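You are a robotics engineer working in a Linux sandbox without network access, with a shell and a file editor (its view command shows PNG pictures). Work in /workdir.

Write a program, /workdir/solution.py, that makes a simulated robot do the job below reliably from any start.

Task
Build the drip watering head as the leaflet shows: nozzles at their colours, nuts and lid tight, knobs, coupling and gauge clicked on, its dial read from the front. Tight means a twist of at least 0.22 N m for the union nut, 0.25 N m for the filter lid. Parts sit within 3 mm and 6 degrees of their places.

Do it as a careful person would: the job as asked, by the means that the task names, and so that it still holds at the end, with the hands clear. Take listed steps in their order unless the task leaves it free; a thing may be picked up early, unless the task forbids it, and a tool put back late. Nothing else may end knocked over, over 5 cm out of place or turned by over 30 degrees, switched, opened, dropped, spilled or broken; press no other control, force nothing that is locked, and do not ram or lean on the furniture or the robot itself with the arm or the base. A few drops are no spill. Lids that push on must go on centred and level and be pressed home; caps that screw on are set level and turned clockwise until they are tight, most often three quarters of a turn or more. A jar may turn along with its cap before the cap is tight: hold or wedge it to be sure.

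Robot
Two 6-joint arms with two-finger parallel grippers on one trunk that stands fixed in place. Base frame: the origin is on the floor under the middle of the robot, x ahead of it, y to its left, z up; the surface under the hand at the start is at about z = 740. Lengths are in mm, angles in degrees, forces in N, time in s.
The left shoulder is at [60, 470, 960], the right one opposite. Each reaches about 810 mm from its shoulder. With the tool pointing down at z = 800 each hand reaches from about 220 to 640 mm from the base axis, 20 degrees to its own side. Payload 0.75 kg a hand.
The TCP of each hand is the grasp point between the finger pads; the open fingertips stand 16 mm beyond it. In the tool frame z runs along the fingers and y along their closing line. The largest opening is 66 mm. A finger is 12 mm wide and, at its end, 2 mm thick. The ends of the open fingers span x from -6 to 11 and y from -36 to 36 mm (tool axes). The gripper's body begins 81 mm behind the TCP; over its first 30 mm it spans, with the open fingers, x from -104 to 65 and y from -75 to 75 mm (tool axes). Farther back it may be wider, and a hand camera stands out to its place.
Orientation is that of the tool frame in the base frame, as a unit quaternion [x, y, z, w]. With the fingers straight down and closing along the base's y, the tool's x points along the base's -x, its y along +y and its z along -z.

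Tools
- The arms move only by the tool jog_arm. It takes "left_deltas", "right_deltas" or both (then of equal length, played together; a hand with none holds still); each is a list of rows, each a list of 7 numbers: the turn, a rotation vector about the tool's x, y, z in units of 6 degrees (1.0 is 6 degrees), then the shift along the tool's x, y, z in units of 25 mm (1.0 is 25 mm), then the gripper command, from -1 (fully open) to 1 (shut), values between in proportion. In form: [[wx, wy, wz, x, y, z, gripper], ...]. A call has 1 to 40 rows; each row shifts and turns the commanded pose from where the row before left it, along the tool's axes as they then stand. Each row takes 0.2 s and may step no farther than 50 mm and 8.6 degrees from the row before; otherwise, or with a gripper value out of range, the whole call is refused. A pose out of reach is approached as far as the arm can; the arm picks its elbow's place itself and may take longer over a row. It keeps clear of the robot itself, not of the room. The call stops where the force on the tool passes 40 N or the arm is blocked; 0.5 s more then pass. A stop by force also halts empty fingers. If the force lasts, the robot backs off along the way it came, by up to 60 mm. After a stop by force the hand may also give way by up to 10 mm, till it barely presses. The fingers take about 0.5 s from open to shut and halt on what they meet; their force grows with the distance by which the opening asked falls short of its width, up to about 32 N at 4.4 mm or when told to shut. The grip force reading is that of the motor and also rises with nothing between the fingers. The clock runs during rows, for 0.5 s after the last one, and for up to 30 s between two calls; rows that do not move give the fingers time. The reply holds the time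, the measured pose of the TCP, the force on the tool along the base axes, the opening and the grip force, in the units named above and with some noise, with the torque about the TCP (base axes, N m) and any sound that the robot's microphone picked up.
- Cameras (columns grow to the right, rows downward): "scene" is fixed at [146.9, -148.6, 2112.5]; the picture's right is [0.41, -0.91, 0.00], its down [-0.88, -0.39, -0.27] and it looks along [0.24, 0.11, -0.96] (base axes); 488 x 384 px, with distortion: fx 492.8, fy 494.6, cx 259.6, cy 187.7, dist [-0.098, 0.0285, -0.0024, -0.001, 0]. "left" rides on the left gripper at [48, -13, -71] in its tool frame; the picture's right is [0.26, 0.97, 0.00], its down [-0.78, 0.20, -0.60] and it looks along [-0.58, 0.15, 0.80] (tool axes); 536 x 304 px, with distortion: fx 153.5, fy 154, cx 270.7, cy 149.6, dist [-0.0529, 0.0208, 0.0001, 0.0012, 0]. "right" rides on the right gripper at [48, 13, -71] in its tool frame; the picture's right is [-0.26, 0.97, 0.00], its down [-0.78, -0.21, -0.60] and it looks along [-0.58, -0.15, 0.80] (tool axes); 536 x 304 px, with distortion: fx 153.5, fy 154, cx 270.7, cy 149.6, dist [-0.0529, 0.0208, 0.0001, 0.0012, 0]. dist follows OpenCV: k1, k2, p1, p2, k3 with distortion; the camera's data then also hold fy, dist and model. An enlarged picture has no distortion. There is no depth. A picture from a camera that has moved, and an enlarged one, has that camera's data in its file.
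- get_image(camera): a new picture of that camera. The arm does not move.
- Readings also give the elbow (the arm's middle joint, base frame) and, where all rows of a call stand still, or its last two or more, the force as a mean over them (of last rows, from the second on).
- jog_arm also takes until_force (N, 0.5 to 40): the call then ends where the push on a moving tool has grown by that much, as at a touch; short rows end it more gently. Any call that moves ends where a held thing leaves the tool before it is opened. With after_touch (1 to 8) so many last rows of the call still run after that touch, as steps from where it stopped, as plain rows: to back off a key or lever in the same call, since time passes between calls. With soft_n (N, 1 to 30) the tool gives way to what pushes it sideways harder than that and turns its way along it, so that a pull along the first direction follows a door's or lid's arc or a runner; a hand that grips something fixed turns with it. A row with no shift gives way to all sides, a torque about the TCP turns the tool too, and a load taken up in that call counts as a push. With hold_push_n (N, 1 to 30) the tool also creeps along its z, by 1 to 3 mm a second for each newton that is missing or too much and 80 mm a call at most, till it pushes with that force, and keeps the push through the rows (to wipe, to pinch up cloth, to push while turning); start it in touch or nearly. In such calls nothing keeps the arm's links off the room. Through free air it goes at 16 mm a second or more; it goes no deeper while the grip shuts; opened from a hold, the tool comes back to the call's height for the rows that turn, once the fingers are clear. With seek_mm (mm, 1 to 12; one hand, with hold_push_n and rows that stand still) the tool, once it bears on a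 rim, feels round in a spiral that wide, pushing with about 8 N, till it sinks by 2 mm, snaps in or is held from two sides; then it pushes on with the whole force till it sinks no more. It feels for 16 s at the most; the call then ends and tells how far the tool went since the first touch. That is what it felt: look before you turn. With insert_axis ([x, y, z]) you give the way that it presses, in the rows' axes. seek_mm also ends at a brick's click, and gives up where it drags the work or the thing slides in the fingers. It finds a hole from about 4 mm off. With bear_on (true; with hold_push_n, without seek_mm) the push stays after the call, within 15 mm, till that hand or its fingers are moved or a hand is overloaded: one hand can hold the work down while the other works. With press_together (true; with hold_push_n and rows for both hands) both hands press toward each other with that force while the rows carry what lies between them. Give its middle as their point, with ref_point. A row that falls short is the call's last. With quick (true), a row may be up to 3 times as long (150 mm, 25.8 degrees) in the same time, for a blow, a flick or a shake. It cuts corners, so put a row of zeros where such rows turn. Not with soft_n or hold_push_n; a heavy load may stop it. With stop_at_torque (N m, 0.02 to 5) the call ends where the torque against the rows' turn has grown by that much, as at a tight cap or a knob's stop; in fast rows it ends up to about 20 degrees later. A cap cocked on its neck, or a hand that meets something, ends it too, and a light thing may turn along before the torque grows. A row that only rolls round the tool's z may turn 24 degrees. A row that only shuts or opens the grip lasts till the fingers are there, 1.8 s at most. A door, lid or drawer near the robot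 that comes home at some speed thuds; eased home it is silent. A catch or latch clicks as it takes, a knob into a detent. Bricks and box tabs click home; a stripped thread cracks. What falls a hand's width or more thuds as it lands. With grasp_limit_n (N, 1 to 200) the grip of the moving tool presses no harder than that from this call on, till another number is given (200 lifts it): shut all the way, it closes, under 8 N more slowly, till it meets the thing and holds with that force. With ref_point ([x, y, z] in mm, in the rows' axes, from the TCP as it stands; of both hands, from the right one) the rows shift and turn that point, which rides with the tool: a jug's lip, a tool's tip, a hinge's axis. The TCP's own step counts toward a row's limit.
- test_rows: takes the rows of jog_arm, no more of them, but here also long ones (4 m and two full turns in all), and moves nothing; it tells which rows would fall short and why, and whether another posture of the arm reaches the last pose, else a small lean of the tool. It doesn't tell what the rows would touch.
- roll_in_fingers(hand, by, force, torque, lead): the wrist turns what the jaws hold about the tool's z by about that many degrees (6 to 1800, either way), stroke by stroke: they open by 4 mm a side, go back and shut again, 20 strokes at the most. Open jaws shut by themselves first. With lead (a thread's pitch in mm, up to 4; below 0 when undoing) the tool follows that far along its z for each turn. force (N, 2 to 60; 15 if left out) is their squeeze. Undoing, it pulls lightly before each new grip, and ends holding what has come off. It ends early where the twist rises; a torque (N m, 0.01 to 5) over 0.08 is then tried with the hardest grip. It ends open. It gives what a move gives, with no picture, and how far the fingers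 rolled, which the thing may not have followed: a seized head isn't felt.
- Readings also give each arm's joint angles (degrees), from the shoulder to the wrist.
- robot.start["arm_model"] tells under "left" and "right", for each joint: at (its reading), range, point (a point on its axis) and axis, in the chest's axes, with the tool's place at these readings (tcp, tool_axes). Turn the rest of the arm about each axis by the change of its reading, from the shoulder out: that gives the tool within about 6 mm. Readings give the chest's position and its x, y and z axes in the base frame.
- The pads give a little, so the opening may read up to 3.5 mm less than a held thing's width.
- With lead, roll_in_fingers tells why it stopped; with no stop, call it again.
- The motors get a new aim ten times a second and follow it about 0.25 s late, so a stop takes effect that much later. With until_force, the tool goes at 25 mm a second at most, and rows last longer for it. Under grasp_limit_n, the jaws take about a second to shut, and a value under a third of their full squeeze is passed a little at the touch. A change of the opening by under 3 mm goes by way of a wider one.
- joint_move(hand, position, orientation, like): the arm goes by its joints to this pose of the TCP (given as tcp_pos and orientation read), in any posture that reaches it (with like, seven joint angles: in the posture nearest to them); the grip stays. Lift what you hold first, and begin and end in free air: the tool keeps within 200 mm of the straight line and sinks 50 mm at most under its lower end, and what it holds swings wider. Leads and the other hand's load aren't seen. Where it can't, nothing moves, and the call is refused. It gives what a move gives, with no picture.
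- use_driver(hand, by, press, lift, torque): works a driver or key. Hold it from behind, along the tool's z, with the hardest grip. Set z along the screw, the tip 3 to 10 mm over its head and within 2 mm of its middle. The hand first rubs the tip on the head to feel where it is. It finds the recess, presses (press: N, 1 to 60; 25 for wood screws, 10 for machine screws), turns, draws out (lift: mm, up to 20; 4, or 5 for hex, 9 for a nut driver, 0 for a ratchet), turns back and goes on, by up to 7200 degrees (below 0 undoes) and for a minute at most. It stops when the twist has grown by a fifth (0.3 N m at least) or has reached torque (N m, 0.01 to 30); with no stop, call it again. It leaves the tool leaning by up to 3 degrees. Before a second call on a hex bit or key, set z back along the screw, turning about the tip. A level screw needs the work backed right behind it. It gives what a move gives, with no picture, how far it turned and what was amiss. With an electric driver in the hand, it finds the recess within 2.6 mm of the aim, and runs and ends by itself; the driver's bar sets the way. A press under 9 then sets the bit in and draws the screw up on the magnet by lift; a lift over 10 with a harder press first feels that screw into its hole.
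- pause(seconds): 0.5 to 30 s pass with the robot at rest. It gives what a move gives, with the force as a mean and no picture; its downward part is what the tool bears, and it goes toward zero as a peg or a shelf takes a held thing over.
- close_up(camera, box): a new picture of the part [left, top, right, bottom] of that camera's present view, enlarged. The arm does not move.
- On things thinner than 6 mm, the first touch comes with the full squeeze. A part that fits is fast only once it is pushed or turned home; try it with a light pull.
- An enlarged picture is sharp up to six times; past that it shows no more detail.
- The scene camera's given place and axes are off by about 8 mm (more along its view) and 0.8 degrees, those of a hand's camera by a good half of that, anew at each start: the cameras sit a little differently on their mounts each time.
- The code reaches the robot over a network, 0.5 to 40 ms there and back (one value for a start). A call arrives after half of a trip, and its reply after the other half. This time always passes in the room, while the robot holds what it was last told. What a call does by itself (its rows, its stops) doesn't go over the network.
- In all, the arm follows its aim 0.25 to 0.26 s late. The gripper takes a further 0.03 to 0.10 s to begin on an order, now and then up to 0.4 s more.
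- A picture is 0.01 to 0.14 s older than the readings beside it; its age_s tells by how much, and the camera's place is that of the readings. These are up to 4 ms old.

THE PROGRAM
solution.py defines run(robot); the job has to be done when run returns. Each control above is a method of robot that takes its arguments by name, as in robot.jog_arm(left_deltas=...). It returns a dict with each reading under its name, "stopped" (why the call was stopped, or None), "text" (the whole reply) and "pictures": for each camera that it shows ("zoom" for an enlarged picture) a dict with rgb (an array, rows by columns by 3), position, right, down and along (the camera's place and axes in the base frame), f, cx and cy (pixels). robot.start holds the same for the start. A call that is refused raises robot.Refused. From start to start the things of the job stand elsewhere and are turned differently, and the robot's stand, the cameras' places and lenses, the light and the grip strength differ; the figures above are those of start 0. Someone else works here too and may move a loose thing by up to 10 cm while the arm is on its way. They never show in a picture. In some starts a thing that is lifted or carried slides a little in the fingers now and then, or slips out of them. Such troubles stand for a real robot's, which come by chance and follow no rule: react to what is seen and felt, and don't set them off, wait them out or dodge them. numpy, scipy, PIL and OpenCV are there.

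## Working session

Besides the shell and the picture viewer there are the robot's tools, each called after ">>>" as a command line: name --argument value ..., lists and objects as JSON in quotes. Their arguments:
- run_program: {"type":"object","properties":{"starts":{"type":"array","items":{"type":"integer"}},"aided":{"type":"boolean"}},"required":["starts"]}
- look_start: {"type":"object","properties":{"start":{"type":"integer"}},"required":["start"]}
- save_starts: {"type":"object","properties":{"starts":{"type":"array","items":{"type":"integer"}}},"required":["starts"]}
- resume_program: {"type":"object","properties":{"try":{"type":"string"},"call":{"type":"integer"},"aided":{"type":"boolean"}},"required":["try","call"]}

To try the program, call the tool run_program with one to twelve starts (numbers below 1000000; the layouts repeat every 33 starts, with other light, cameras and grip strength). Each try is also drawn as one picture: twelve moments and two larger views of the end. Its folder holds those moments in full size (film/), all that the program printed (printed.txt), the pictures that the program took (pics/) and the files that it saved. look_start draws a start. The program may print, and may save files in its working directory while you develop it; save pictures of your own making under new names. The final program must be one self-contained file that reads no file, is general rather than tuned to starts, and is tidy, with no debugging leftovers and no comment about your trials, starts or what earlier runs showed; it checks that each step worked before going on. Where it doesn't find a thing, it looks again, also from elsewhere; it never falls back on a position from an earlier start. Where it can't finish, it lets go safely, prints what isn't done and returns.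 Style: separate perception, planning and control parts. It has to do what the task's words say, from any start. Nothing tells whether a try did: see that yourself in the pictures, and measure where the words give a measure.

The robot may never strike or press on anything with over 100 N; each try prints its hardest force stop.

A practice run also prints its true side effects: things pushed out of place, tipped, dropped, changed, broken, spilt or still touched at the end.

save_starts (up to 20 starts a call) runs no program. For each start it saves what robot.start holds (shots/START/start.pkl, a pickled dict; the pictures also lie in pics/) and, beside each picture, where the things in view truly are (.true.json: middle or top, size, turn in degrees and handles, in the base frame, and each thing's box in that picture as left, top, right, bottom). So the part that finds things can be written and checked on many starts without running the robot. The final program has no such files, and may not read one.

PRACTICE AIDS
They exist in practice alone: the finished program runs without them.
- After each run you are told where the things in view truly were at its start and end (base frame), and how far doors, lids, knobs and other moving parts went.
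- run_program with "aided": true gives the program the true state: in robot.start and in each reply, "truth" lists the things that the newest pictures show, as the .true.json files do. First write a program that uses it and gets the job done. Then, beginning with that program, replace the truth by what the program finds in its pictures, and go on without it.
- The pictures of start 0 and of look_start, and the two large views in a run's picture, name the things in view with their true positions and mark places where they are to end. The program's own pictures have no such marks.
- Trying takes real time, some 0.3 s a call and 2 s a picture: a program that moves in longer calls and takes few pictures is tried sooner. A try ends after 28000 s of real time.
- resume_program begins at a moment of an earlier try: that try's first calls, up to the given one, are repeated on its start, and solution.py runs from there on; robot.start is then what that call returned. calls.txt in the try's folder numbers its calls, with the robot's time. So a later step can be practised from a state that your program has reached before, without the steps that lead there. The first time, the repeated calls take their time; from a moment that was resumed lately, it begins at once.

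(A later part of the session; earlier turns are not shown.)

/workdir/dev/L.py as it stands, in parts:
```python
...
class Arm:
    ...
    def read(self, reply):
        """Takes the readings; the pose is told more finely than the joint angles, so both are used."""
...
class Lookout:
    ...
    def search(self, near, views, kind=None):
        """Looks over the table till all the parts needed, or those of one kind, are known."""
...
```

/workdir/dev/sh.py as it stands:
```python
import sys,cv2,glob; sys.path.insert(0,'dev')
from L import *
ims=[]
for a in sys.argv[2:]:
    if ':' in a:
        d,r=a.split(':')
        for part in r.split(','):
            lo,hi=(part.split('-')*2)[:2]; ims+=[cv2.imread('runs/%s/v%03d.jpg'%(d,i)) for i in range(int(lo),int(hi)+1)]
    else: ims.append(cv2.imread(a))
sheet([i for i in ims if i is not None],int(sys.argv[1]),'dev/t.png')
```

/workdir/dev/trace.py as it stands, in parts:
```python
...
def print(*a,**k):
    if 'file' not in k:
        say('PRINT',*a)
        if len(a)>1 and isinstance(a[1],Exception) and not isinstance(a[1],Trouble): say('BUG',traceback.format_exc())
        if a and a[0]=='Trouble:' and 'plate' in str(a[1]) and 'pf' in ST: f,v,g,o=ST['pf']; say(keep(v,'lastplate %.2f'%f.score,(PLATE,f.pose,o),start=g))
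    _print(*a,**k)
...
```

View /workdir/dev/t.png

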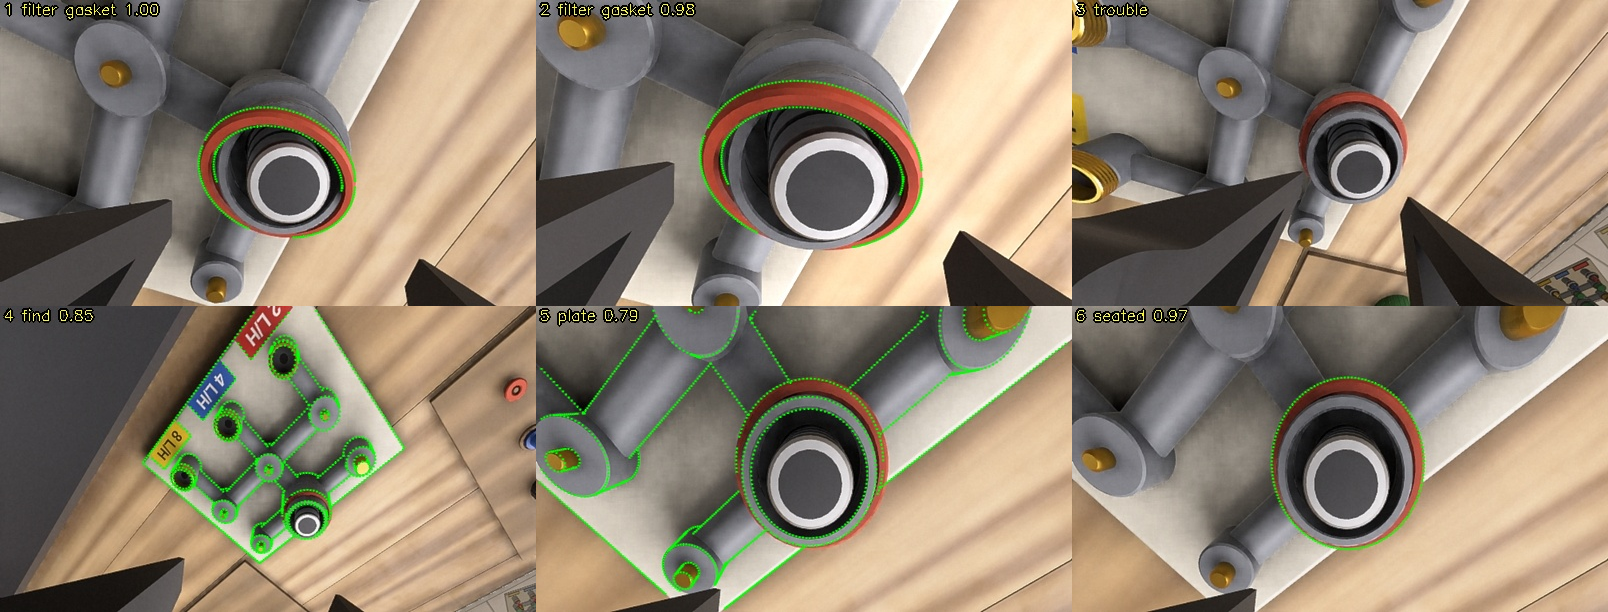

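```bash
cd /workdir && export OMP_NUM_THREADS=1 && ls runs/040_start275 | grep -v '^v[0-9]' | head; tail -3 runs/040_start275/log.txt | cut -c1-200; python3 dev/sh.py 3 040_start275:54,57,59,74,83,88 040_start271:61,66,81,88,98,100 && sed -n '/===== filter gasket/,$p' runs/040_start275/log.txt | cut -c1-220 | head -70
```

```text
calls.txt
film
film.png
log.txt
pics
printed.txt
solution.py
state1109.pkl
state1118.pkl
state1127.pkl
2130.4   plate 0.77 774 d [-1.   0.4 -0.1  0.  -0.  -0.1]  v448
2130.4   SEATED True True 0.86 88 [ 2.2 -0.9  1.1 -1.  -2.2]  v449
2130.4 RESULT 3 6 False False [('filter screen', [460.0, 96.0, 806.0], 149.0, 0), ('filter gasket', [459.0, 96.0, 813.0], -15.0, 14)]
 182.2 ===== filter gasket 0 call 128 real 187
 182.2  approach filter gasket [ 435. -207.  754.] right pitch 0 cost 0.8 to [255. -80. 739.]
 192.8   part filter gasket 0.69 at [ 433.5 -206.6  757.3] tilt 2 d [-1.3  0.5  4.9] v41
 194.7   part filter gasket 0.72 at [ 433.3 -206.3  757.5] tilt 1 d [-0.2  0.2  0.2] v42
 198.2   sunk [-0.7 -1.8 -0.6 -0.2  0.   0.3]
 203.1   part filter gasket 0.60 at [ 434.8 -208.   757.6] tilt 1 d [0.6 0.1 0.1] v43
 207.8   settle [ 0.7  0.3 -3.1 -0.5 -0.1  0.1]
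 210.4   sunk [ 1.1 -0.5  0.1 -0.2 -0.1 -0.1]
 211.3   closed 4.6 8.3
 214.6   held 0.98 162 change [-0.5 -0.   0.3 -0.9 -0.7  0. ] gap 4.6 v44
 214.6  put_down
 218.8   held 0.93 157 change [0.  0.  0.1 0.1 0.  0. ] gap 4.6 v45
 220.6   settle [-0.8  0.1 -1.1 -0.1  0.1  0.3]
 229.2  approach filter gasket [256. -81. 742.] left pitch 10 cost 0.5 to [462.  99. 821.]
 238.2   part filter gasket 0.82 at [256.1 -83.2 742.8] tilt 0 d [ 0.4 -2.1  2.1] v46
 240.0   part filter gasket 0.95 at [256.1 -82.7 742.8] tilt 0 d [0.  0.4 0. ] v47
 245.6   sunk [ 0.1  2.2 -0.2  0.4  0.2  0.1]
 247.0   closed 2.8 11.2
 250.1   held 0.91 170 change [ 1.5  0.  -0.3  2.1 -1.6 -0.4] gap 2.8 v48
 250.1  insert 0
 254.9   held 0.84 171 change [ 0.  -0.   0.  -0.2  0.2  0. ] gap 2.8 v49
 254.9   plate 0.78 702 d [-0.  -0.3  0.5  0.2 -0.2  0.2] fresh v50
 257.0   held 0.80 170 change [-0.   0.  -0.1 -0.2  0.1  0. ] gap 2.8 v51
 257.0   plate 0.72 620 d [ 0.   0.4 -0.   0.  -0.1 -0.1]  v52
 266.2   sunk [-0.  -0.9 -1.2 -0.  -0.1 -0.4]
 271.7   lower True 83.8(1.1,-0.4) 78.6(0.5,-0.7) end [ 0.1 -0.5 76.3] tilt 0.6
 275.5   plate 0.70 767 d [-0.1  0.5  0.4  0.2  0.1  0. ]  v53
 275.5   SEATED True False 0.81 126 [ -0.    0.4  11.6 -16.7  11.8]  v54
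 275.5  PRESS -31.79311295455658
 277.4   plate 0.71 752 d [ 0.3  0.1  0.3 -0.  -0.  -0. ] fresh v55
 287.1   sunk [ 1.1  0.5  0.1 -0.  -0.   0.1]
 293.8  pressed False 73.9(-0.2,1.4)F0/5 69.8(-0.5,1.1)F0/4 68.0(-0.2,1.5)F0/7 67.5(-0.7,1.8)F3/14
 293.8   plate 0.73 705 d [ 0.1  0.1  0.3  0.1 -0.1  0.1]  v56
 293.8   SEATED False False 0.85 98 [  0.3   0.5   9.5 -17.2  13.2]  v57
 296.3   plate 0.68 739 d [ 1.1 -0.5  0.3 -0.2  0.2 -0.1]  v58
 296.3   SEATED False False 0.90 106 [ -0.3   0.5  10.7 -17.   14.1]  v59
 299.0   plate 0.76 835 d [-0.5  0.3  0.4  0.   0.2 -0.3]  v60
 299.0   SEATED False False 0.87 94 [ -0.1   0.6  10.8 -18.6  12.9]  v61
 302.9   plate 0.76 669 d [ 0.2 -0.1 -0.1 -0.1  0.2 -0. ]  v62
 302.9   SEATED False False 0.79 134 [ -0.3   1.1  12.2 -16.9  13.9]  v63
 302.9 PRINT Trouble: the filter gasket is not seen in its place
 302.9 RECOVER call 222 
 302.9    left [472.  93. 888.] 52.3 v64
 309.9 find_plate 0.84 662 [398. 103. 740.] v65
 316.6   plate 0.71 718 d [-0.5 -0.4  0.3 -0.1  0.1 -0.1]  v66
 316.6   SEATED True True 0.83 90 [ 2.  -0.7  1.4 -0.6 -2.3]  v67
 316.6 ===== filter gasket 0 call 231 real 342
 316.6  approach filter gasket [463.  99. 814.] left pitch 10 cost 8.9 to [463.  98. 821.]
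 320.2   part filter gasket 1.00 at [462.6  99.  813.1] tilt 23 d [-0.4 -0.   0.9] v68
 322.0   part filter gasket 1.00 at [462.3  98.8 813.1] tilt 23 d [-0.3 -0.2  0. ] v69
 328.9   sunk [ 0.3  1.3 -0.1  0.3  0.2  0.2]
 330.2   closed 55.8 9.4
 333.8   held 0.81 221 change [-0.8 -0.1 -0.7 -0.4 -1.4  0.1] gap 55.1 v70
 333.8  insert 0
 335.1    ! jog_arm stopped in row 4 (left hand): the held thing left the tool; the commanded pose is now the measured one []
 335.1 PRINT Trouble: stopped in row 4 (left hand): the held thing left the tool; the commanded pose is now the measured one
 335.1 RECOVER call 246 
 335.1    left [467. 106. 869.] 43.4 v71
 345.4 find_plate 0.86 670 [399. 103. 740.] v72
 345.4 ===== filter gasket 0 call 254 real 374
 352.5   plate 0.73 789 d [-1.4 -0.5  0.   0.  -0.1 -0.1]  v73
 352.5   SEATED True True 0.81 104 [-0.7 -0.3  8.5 -5.5 -2. ]  v74
 352.5 RESULT 0 2 True True [('filter screen', [460.0, 96.0, 806.0], 149.0, 0), ('filter gasket', [459.0, 97.0, 815.0], -15.0, 21)]
 352.5  approach filter gasket [463.  98. 804.] left pitch 0 cost 8.3 to [295. 320. 739.]
 357.0   part filter gasket 0.79 at [462.7  98.8 804.3] tilt 15 d [-0.1  0.7  1.4] v75
 357.0  approach filter gasket [463.  99. 806.] left pitch 0 cost 8.8 to [295. 320. 739.]
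 360.9   part filter gasket 0.72 at [461.6  98.2 809.2] tilt 9 d [-1.1 -0.7  4.9] v76
 360.9  approach filter gasket [462.  98. 811.] left pitch 0 cost 8.4 to [295. 320. 739.]
 363.9   part filter gasket 0.75 at [461.9  98.1 807.5] tilt 8 d [ 0.3 -0.  -1.7] v77
 365.9   part filter gasket 0.68 at [462.2  98.3 808.7] tilt 9 d [0.2 0.1 1.2] v78
```

View /workdir/dev/t.png

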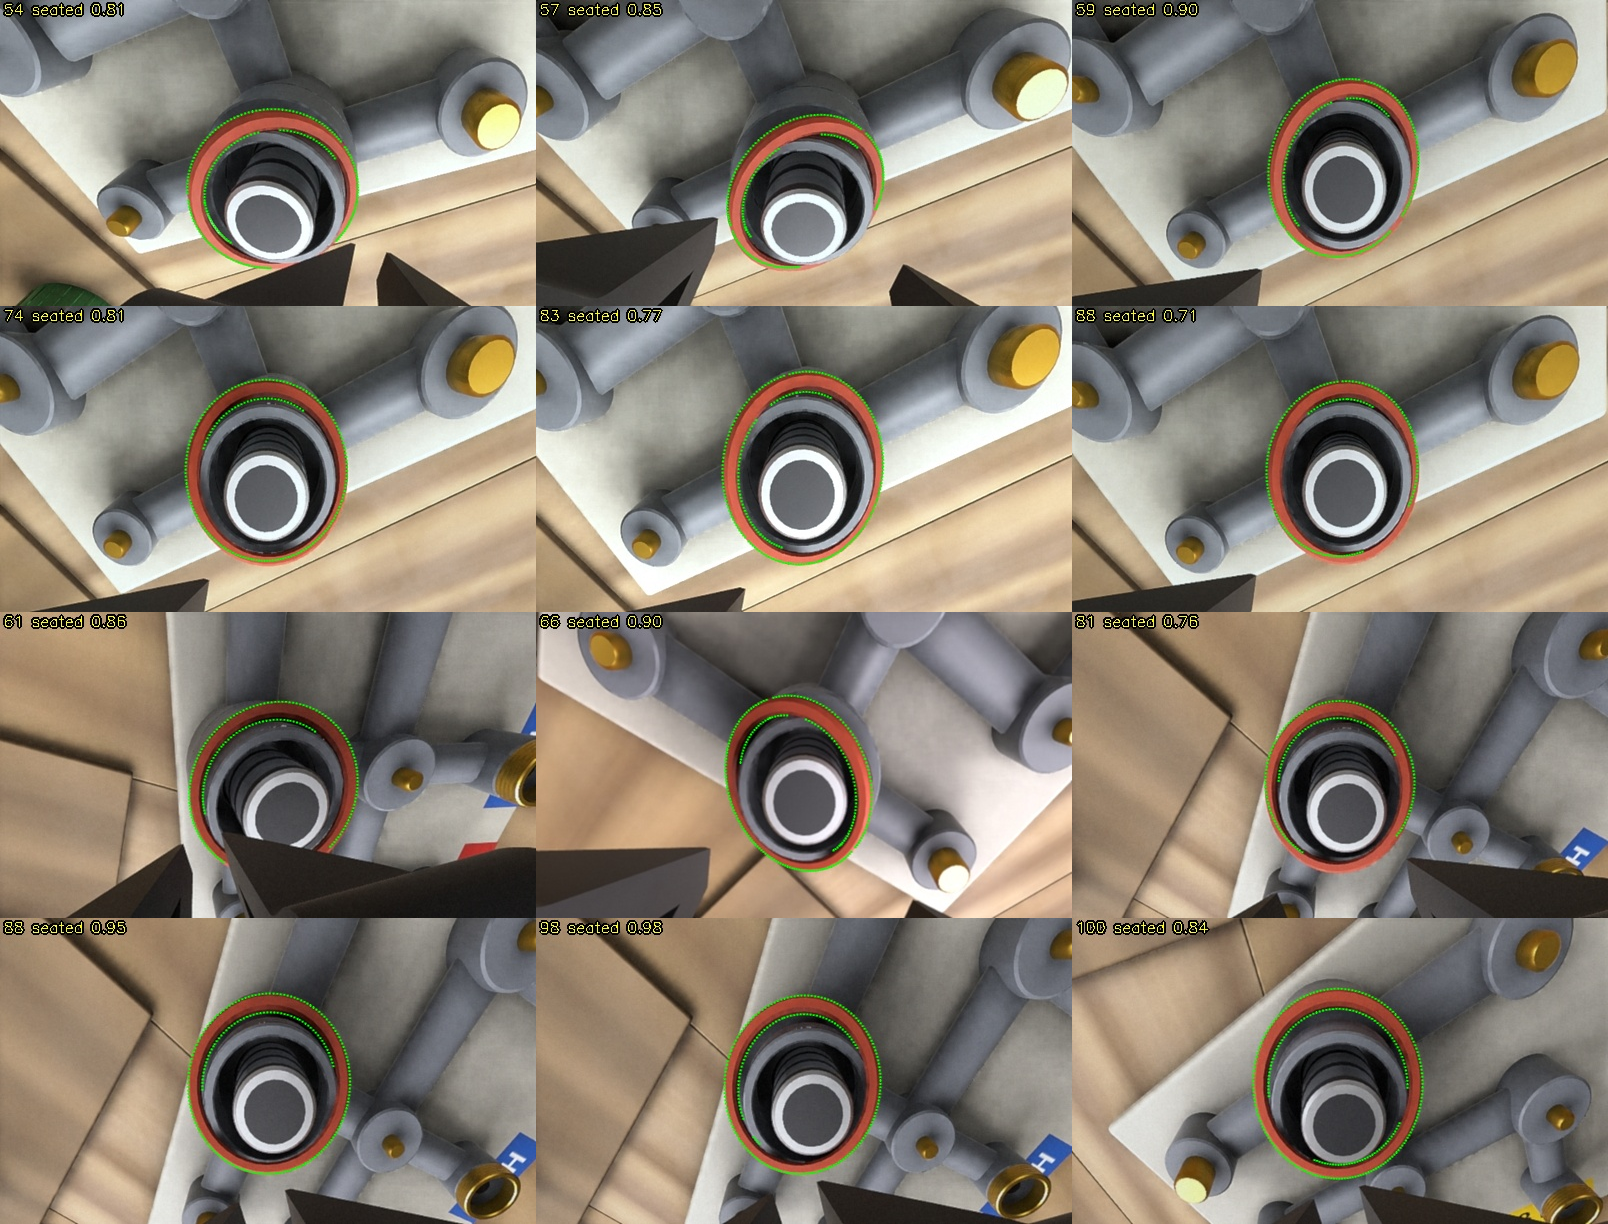

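```bash
cd /workdir && cat > dev/s7.py <<'EOF'
import glob,re,sys
for f in sorted(glob.glob('runs/0*/log.txt')):
    n=int(f[5:8])
    if n<24: continue
    L=open(f).read().split('\n'); on=False; out=[]
    for l in L:
        if '=====' in l: on='gasket' in l
        if not on: continue
        if 'SEATED' in l: out.append('S'+''.join(w[0] for w in l.split()[2:4])+re.search(r'\[.*?\]',l).group(0).replace('  ',' '))
        elif 'PRESS' in l: out.append('PRESS')
        elif 'lower' in l: out.append('L'+(re.search(r'end (\[.*?\]) tilt (\S+)',l).group(0)[4:] if 'end' in l else ''))
        elif 'PRINT' in l: out.append('!'+l.split('Trouble:')[-1][:45].split('(')[0]+('LEFT' if 'left the tool' in l else ''))
        elif 'put_down' in l: out.append('pd')
    if out and n<40: print(f[5:-8],' '.join(out)[:230])
EOF
python3 dev/s7.py
```

```text
029_start0 ! the fingers closed to 0 mm on the filter gas ! the fingers closed to 0 mm on the filter gas L S0[[ 0.8 -0.9 3.6]
029_start11 pd ! stopped in row 19  L S0[[-0.7 0.  4.7]
031_start101 L SF0[0. 0. 0. 0. 0.] SF0[0. 0. 0. 0. 0.] SF0[0. 0. 0. 0. 0.] SF0[0. 0. 0. 0. 0.] ! the filter gasket is not seen in its place ! no way to take the filter gasket at [379.  3 ! no way to take the filter gasket at [379.  3 ! no way 
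031_start107 L SF0[0. 0. 0. 0. 0.] SF0[0. 0. 0. 0. 0.] SF0[0. 0. 0. 0. 0.] SF0[0. 0. 0. 0. 0.] ! the filter gasket is not seen in its place ! no way to take the filter gasket at [381. -5 ! no way to take the filter gasket at [381. -5 ! no way 
031_start111 ! stopped in row 8 LEFT L SF0[-0.1 -0.1 10.6 15.5 1.9] ST0[-0.6 0.8 7.7 5.2 -7.6]
031_start115 L ST1[ 0.6 -0.5 0.1 0.2 0.8]
031_start122 L SF1[-0.7 -0.2 10.6 -9.3 13. ] SF1[-0.8 -0.5 11.4 -9.3 12.7] SF0[-0.3 0. 10.7 -8.2 12.5] SF1[-0.3 -0. 10.1 -9.3 12.6] ! the filter gasket is not seen in its place ! the fingers closed to 0 mm on the filter gas ! stopped in row 6 
031_start133 L ST0[ 0.2 0.8 3.7 7.3 -0.2]
032_start101 L[ 0.5  0.2 78.9] tilt 0.2 STT[-0.2 0.1 0.8 -0.6 -0. ]
032_start107 ! stopped in row 5 LEFT STT[ 1.8 0.7 2.6 0.8 -1.7] L[ 0.3 -1.2 75.9] tilt 1.0 STT[ 0.4 -1.  1.1 -0.5 1.4]
032_start122 ! the fingers closed to 0 mm on the filter gas STT[ 0.5 -0.9 2.1 -2.3 -0.7] L[ 0.4  0.3 77.2] tilt 0.1 STT[-0.3 0.5 1. -0.4 -0.2]
032_start135 L[ 0.5 -1.1 78. ] tilt 0.9 STT[-1.2 0.9 0.6 0.5 0.7]
032_start139 L[ 0.8  1.5 73.7] tilt 1.1 STF[ -0.8 -0.2 11.4 -9.1 -16. ] PRESS STF[ -0.2  0.7  8.  -9.9 -15. ] PRESS STF[ -0.3  0.5  8.8 -9.9 -16. ]
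032_start146 ! the fingers closed to 0 mm on the filter gas STT[ 2.7 1.2 1.5 1. -2.8] L[-0.  -0.3 78. ] tilt 0.2 STF[-0.2 0.3 10.4 11.5 9.4] PRESS STT[-0.8 -0.8 0.6 -0.5 1.7]
032_start151 L[-0.5  0.2 76.7] tilt 0.6 STT[-1. -0.2 0.4 -1.  2.7]
032_start157 L[ 0.1  0.3 77. ] tilt 0.9 STT[-0.2 0.4 -1.3 -2.5 1.2]
032_start162 L[-0.6  0.4 78.6] tilt 0.5 STT[-0.4 0.3 0.5 0.4 0.1]
032_start166 L[ 0.4 -0.2 77.2] tilt 0.6 STT[-1.1 -0.  1.6 0.  1. ]
034_start220 L[-0.1 -0.3 78.8] tilt 0.1 STF[ 0.1 0.1 9.2 11.4 -5.4] PRESS STF[-0.2 0.  9.7 16.3 -9.8] PRESS STF[-0.4 0.5 9.3 16.8 -4.8]
034_start221 ! the fingers closed to 0 mm on the filter gas STT[ 1.5 -0.9 2.9 -1.7 -1.6] ! dropped STT[ 1.7 -0.8 2.6 -1.6 -1.9] L[ 0.1  0.3 76.6] tilt 0.6 STT[ 0.1 -0.6 0.6 0.6 0.8]
034_start222 L[ 0.3  0.6 76.3] tilt 0.1 STT[-0.7 0.  0.6 -1.3 0.5]
034_start223 L[ 0.7 -0.4 77.7] tilt 0.7 STT[ 1.  0.1 -0.5 -0.8 -3.7]
034_start224 L[-0.  -0.4 76. ] tilt 0.9 STF[-0.4 0.6 8.5 16.9 10.2] PRESS STT[ 0.4 -0.5 0.4 0.7 1.1]
034_start225 ! stopped in row 3 LEFT STT[ 1.3 -0.9 2.3 -0.6 -2.3] L[-0.2 -0.1 79.4] tilt 0.2 STT[ 0.2 0.1 0.5 1.1 -0.3]
034_start226 ! dropped SFT[ 3. -0.3 2.6 -1.4 -3.4] STT[ 0.9 0.5 1. -0.2 -1.2] L[ 0.8 -0.3 82.8] tilt 0.7 STT[-1.3 0.1 0.2 -0.  1. ]
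034_start227 L[-1.9 -0.7 78.5] tilt 0.4 STT[ 0.2 0.1 2.  0.3 -0.9]
034_start228 L[ 0.9 -0.6 75.3] tilt 0.8 STF[-0.3 -0.1 11. 12.1 14.2] PRESS STT[ 0.1 -0.4 0.9 1.9 -1. ]
034_start229 L[ 0.2  0.2 78.6] tilt 0.4 STT[-0.4 -0.2 2.  0.  0.7]
037_start231 L[ 1.3 -1.7 77.8] tilt 1.4 STT[-1.3 0.7 1.  0.1 1.3]
037_start237 L[-0.4 -0.1 78.8] tilt 0.7 STT[0.1 0. 0.9 0.8 0.2]
037_start239 L[-0.9  0.8 76. ] tilt 2.5 STT[-0.3 -0.1 0.5 -0.1 0.3]
037_start246 L[ 0.9  1.2 77.4] tilt 1.4 STF[ -0.2 -0.  10.2 -7.5 -15.9] PRESS SFF[ -1.8  0.1 11.9 -5.4 -22.9] STT[-0.4 0.2 11.4 -5.3 5.2]
037_start249 ! the fingers closed to 0 mm on the filter gas STT[ 0.2 -1.2 1.8 -1.1 -1.1] L[ 0.2  0.2 78.5] tilt 0.1 STT[-0.9 0.1 0.4 -0.7 0.3]
037_start250 L[ 0.1  0.3 78.1] tilt 0.8 STT[ 0.2 0.1 -0.4 2.4 -2.4]
037_start251 L[ 1.6  0.2 78.4] tilt 1.3 STF[ -0.5  0.1 10.4 -15.3 13.4] PRESS STF[ -0.1  0.  9.5 -15.1 11.7] PRESS STT[-0.8 -0.9 0.5 -0.1 1.2]
037_start252 ! stopped in row 4 LEFT STT[ 2.8 0.3 3.  0.7 -3.2] L[ 0.2  0.6 80. ] tilt 0.6 STT[-0.6 -0.3 1.1 -1.4 0.6]
037_start258 L[ 0.6 -0.5 79.7] tilt 0.3 STF[-0.7 0.1 9.7 2.9 11.6] PRESS STT[0.1 0.4 0.3 0.7 0.3]
037_start263 L[-0.5  0.8 75.8] tilt 0.3 STT[-1.3 -0.  0.8 -0.  3.3]
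038_start265 L[ 0.7  1.2 76.8] tilt 0.3 STT[ 0.4 0.  0.4 -0.5 0.6]
038_start266 ! stopped in row 4 LEFT SFT[ 4. -1.  2.7 -0.8 -5.1] STT[-0.7 -0.6 1.8 -0. -0.1] ! the fingers closed to 0 mm on the filter gas STT[ 2.6 -1.1 2.8 -0.9 -3.6] ! the fingers closed to 0 mm on the filter gas STT[ 1.4 -0.7 2.5 -0.2 -2.2
038_start267 L[ 1.5 -1.6 75.8] tilt 1.7 STT[-0.8 1.2 0.8 0.5 1.1]
038_start268 L[ 0.4 -1.  76.8] tilt 0.7 SFF[ -1.4  1.2 26.9 -18.4 -22.6] STT[ 0.9 0.3 1. -0.2 -0.6]
038_start269 ! stopped in row 3 LEFT SFF[-2.1 -5.4 0.1 16.3 -5.2] SFF[ 0.1 -4.7 6.4 21.3 -3.6] SFF[-0.4 -3.6 12. 23.9 -3. ] ! the filter gasket is not seen in its place STT[ 1. -1.6 2.2 -3.3 -1.1] ! no way to take the filter gasket at [381.  2
038_start271 ! the fingers closed to 1 mm on the filter gas STT[-0.1 -1.  1.7 -0.5 -0.4] L[ 0.2 -0.1 79. ] tilt 0.2 STT[-0.5 -0.9 1.  0.9 0.9]
038_start273 L[ 0.5 -0.  74.9] tilt 0.3 STT[-0.3 0.5 1.2 -0.8 -1.3]
038_start274 L[-0.1  0.1 79.4] tilt 0.4 STT[-0.5 0.3 1.2 0.6 -0.4]
038_start275 pd L[ 0.1 -0.3 80.1] tilt 0.7 STT[-0.3 -0.3 0.8 -0.7 -0.3]
038_start280 ! stopped in row 1 LEFT STT[ 0.6 0.  2.3 -1.3 -1. ] L[ 0.4  0.  78. ] tilt 0.7 STT[-0.3 -0.7 0.6 -0.9 0.1]
038_start281 ! the fingers closed to 0 mm on the filter gas SFT[ 4.  0.4 2. -0.9 -4.9] STT[ 0.4 1.1 0.7 0.1 -0.9] ! the fingers closed to 0 mm on the filter gas SFT[ 3.3 0.1 1.8 -1.2 -4.1] STT[ 0.8 1.3 0.6 0.4 -1.4] ! the fingers closed to 0 m
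038_start283 L[ 0.1  0.1 73.9] tilt 0.2 STT[-0.5 -0.4 0.9 -0.5 0.7]
039_start269 ! stopped in row 7 LEFT STT[ 0.7 0.7 1.4 -2.1 0.6]
```

```bash
cd /workdir && for r in 032_start139 034_start220 037_start246; do echo "== $r"; sed -n '/===== filter lid/,/===== hose/p' runs/$r/log.txt | grep -v 'roll\|plate 0\|held\|sunk\|settle' | cut -c1-200 | head -24; done; ls runs/040*/views.pkl; cat dev/dbg.py; cat dev/ex25.py
```

```text
== 032_start139
 348.4 ===== filter lid 0 call 231 real 388
 348.4  approach filter lid [ 534. -119.  765.] right pitch 10 cost 0.4 to [378.   6. 819.]
 351.9   part filter lid 0.95 at [ 535.6 -118.1  748.2] tilt 0 d [ 1.5  0.7 -1.9] v65
 354.0   part filter lid 0.97 at [ 535.3 -118.2  748.1] tilt 0 d [-0.2 -0.2 -0.1] v66
 363.8   closed 56.4 26.1
 367.0  insert 0
 381.0   lower False 80.9(-0.5,-1.5) 80.9(0.3,-1.9) 80.8(0.1,-2.0)F3/2
 390.9   lower True 81.2(0.6,-0.7) 78.9(0.5,-1.9) 75.8(-0.2,0.4) 74.3(-0.2,0.3) 74.3(-0.2,0.3) 74.4(-0.3,0.3)F3/15
 395.0   SEATED True True 0.90 104 [-0.9 -0.2 -0.7  0.1  0.1]  v75
 395.0  screw
 415.4   closed 54.7 26.0
 429.5   closed 54.7 26.2
 448.1   closed 54.7 25.9
 465.0   closed 54.7 25.9
 472.4    ! jog_arm stopped in row 27 (left hand): the torque grew by the amount asked; the commanded pose is now the measured one []
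 478.2  turned 1148 True
 478.2   SEATED True True 0.86 100 [ 0.6  0.9  0.2 -0.5 -1.1]  v79
 478.2 ===== hose coupling -78 call 314 real 558
== 034_start220
 456.3 ===== filter lid 0 call 279 real 467
 456.3  approach filter lid [ 537. -257.  764.] right pitch 0 cost 0.0 to [ 361. -113.  819.]
 461.0   part filter lid 0.93 at [ 537.8 -258.7  747.6] tilt 0 d [ 0.8 -1.8 -1.6] v74
 463.0   part filter lid 0.92 at [ 537.9 -258.5  746.8] tilt 0 d [ 0.1  0.2 -0.8] v75
 471.1   closed 56.4 32.9
 474.3  insert 0
 488.4   lower True 78.9(-0.1,0.5) 77.2(-0.3,0.7) 73.7(-1.2,-0.1) 73.6(-1.3,-0.0) 73.7(-1.2,-0.0)F3/5
 492.4   SEATED True True 0.89 108 [-0.8  0.1 -0.6  0.5  0.1]  v82
 492.4  screw
 509.5   closed 56.1 33.5
 529.2   closed 56.0 32.6
 547.0   closed 56.1 32.5
 566.9   closed 56.0 33.3
 572.7    ! jog_arm stopped in row 20 (right hand): the torque grew by the amount asked; the commanded pose is now the measured one []
 578.4  turned 1085 True
 578.4   SEATED True True 0.89 104 [-0.8  0.6 -0.6  0.7 -0. ]  v86
 578.4 ===== hose coupling -78 call 351 real 592
== 037_start246
 345.5 ===== filter lid 0 call 227 real 421
 345.5  approach filter lid [ 551. -114.  765.] right pitch 25 cost 2.6 to [324. 107. 819.]
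 353.4   travel off right [-7.1  9.1  0.1  0.   0.2  0.3] [ 0.6  1.7 -0.4 -0.6  0.3  0.2]
 353.4   part filter lid 0.00 at [ 553.7 -100.1  746.7] tilt 0 d [ 2.4 14.2 -2.9] v67
 353.4 find_parts ['coupling 0.88 [ 552 -216  773]'] v68
 356.6 find_parts ['gauge 0.89 [ 632 -138  766]', 'coupling 0.79 [ 553 -214  775]'] v69
 358.8 find_parts ['lid 0.98 [ 464 -145  762]', 'coupling 0.83 [ 552 -214  776]'] v70
 358.8  approach filter lid [ 464. -145.  762.] right pitch 20 cost 2.8 to [324. 107. 819.]
 362.1   part filter lid 0.99 at [ 461.1 -146.8  747.2] tilt 0 d [-2.6 -2.1  0.5] v71
 364.1   part filter lid 0.94 at [ 461.  -147.   747.3] tilt 0 d [-0.1 -0.3  0.1] v72
 370.9   closed 54.7 32.9
 374.1  insert 0
 392.9   lower False 80.7(-0.4,-1.1) 80.6(-0.5,-1.0) 80.4(-0.7,-1.1) 80.4(-0.5,-1.1)
 406.4   lower True 82.8(1.1,1.0) 77.9(0.5,0.4) 77.6(0.4,0.6) 75.5(-0.8,-0.1)F3/16 74.3(-0.9,-0.0)F3/11 74.2(-0.8,0.0)F3/10
 411.2   SEATED True True 0.96 104 [-0.9 -1.7 -0.2  0.1  0.1]  v81
 411.2  screw
 433.6   closed 55.1 32.7
 448.9   closed 54.7 32.8
 471.2   closed 54.7 32.7
 490.5   closed 54.7 32.8
 505.1    ! jog_arm stopped in row 11 (left hand): the torque grew by the amount asked; the commanded pose is now the measured one []
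 513.1   closed 56.1 32.7
 518.8  turned 1087 True
 518.8   SEATED True True 0.93 108 [-0.6  0.2 -1.   1.1  0.4]  v85


# ---------------- development helpers
import pickle, time, os
np.set_printoptions(precision=2, suppress=True, linewidth=200)
def draw(view, shape, at, others=NO_SOLIDS, im=None, col=(0,255,0), sc=1.5):
    if im is None: im=cv2.resize(np.ascontiguousarray(view.rgb[:,:,::-1]),None,fx=sc,fy=sc,interpolation=cv2.INTER_CUBIC)
    for p in view.outline(shape,at,others,3)[1]: cv2.circle(im,tuple(np.round(((p+.5)*sc-.5)*16).astype(int)),9,col,-1,cv2.LINE_AA,4)
    return im
def sheet(ims,cols,name):
    h=max(i.shape[0] for i in ims);w=max(i.shape[1] for i in ims)
    ims=[cv2.copyMakeBorder(i,0,h-i.shape[0],0,w-i.shape[1],0) for i in ims]
    while len(ims)%cols: ims.append(ims[0]*0)
    cv2.imwrite(name,np.vstack([np.hstack(ims[i:i+cols]) for i in range(0,len(ims),cols)]))
def label(im,text):
    cv2.putText(im,text,(3,14),0,.5,(0,0,0),3); cv2.putText(im,text,(3,14),0,.5,(0,255,255),1); return im
def pack(v,**k):
    return dict(png=cv2.imencode('.png',v.rgb)[1],f=v.focal,cx=v.centre[0],cy=v.centre[1],camera=v.camera,tool=v.tool,gap=v.gap,gains=(v.smooth.mean((0,1))/(v.rgb.mean((0,1))+1e-6)),**k)
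def unpack(d): return View(dict(d,rgb=cv2.imdecode(d['png'],1)),d['camera'],d['tool'],d['gap'],d.get('gains',1.0))

def run(robot):
    try:
        job=thaw('/workdir/runs/038_start269/state227.pkl'); job.body.robot=robot
        for k in range(3):
            if job.bench.open_seats[0].kind is GASKET: job.attempt(1,job.fill,job.bench.open_seats[0])
        job.attempt(1,job.finish)
    except BaseException: say(traceback.format_exc()); raisels: cannot access 'runs/040*/views.pkl': No such file or directory
```

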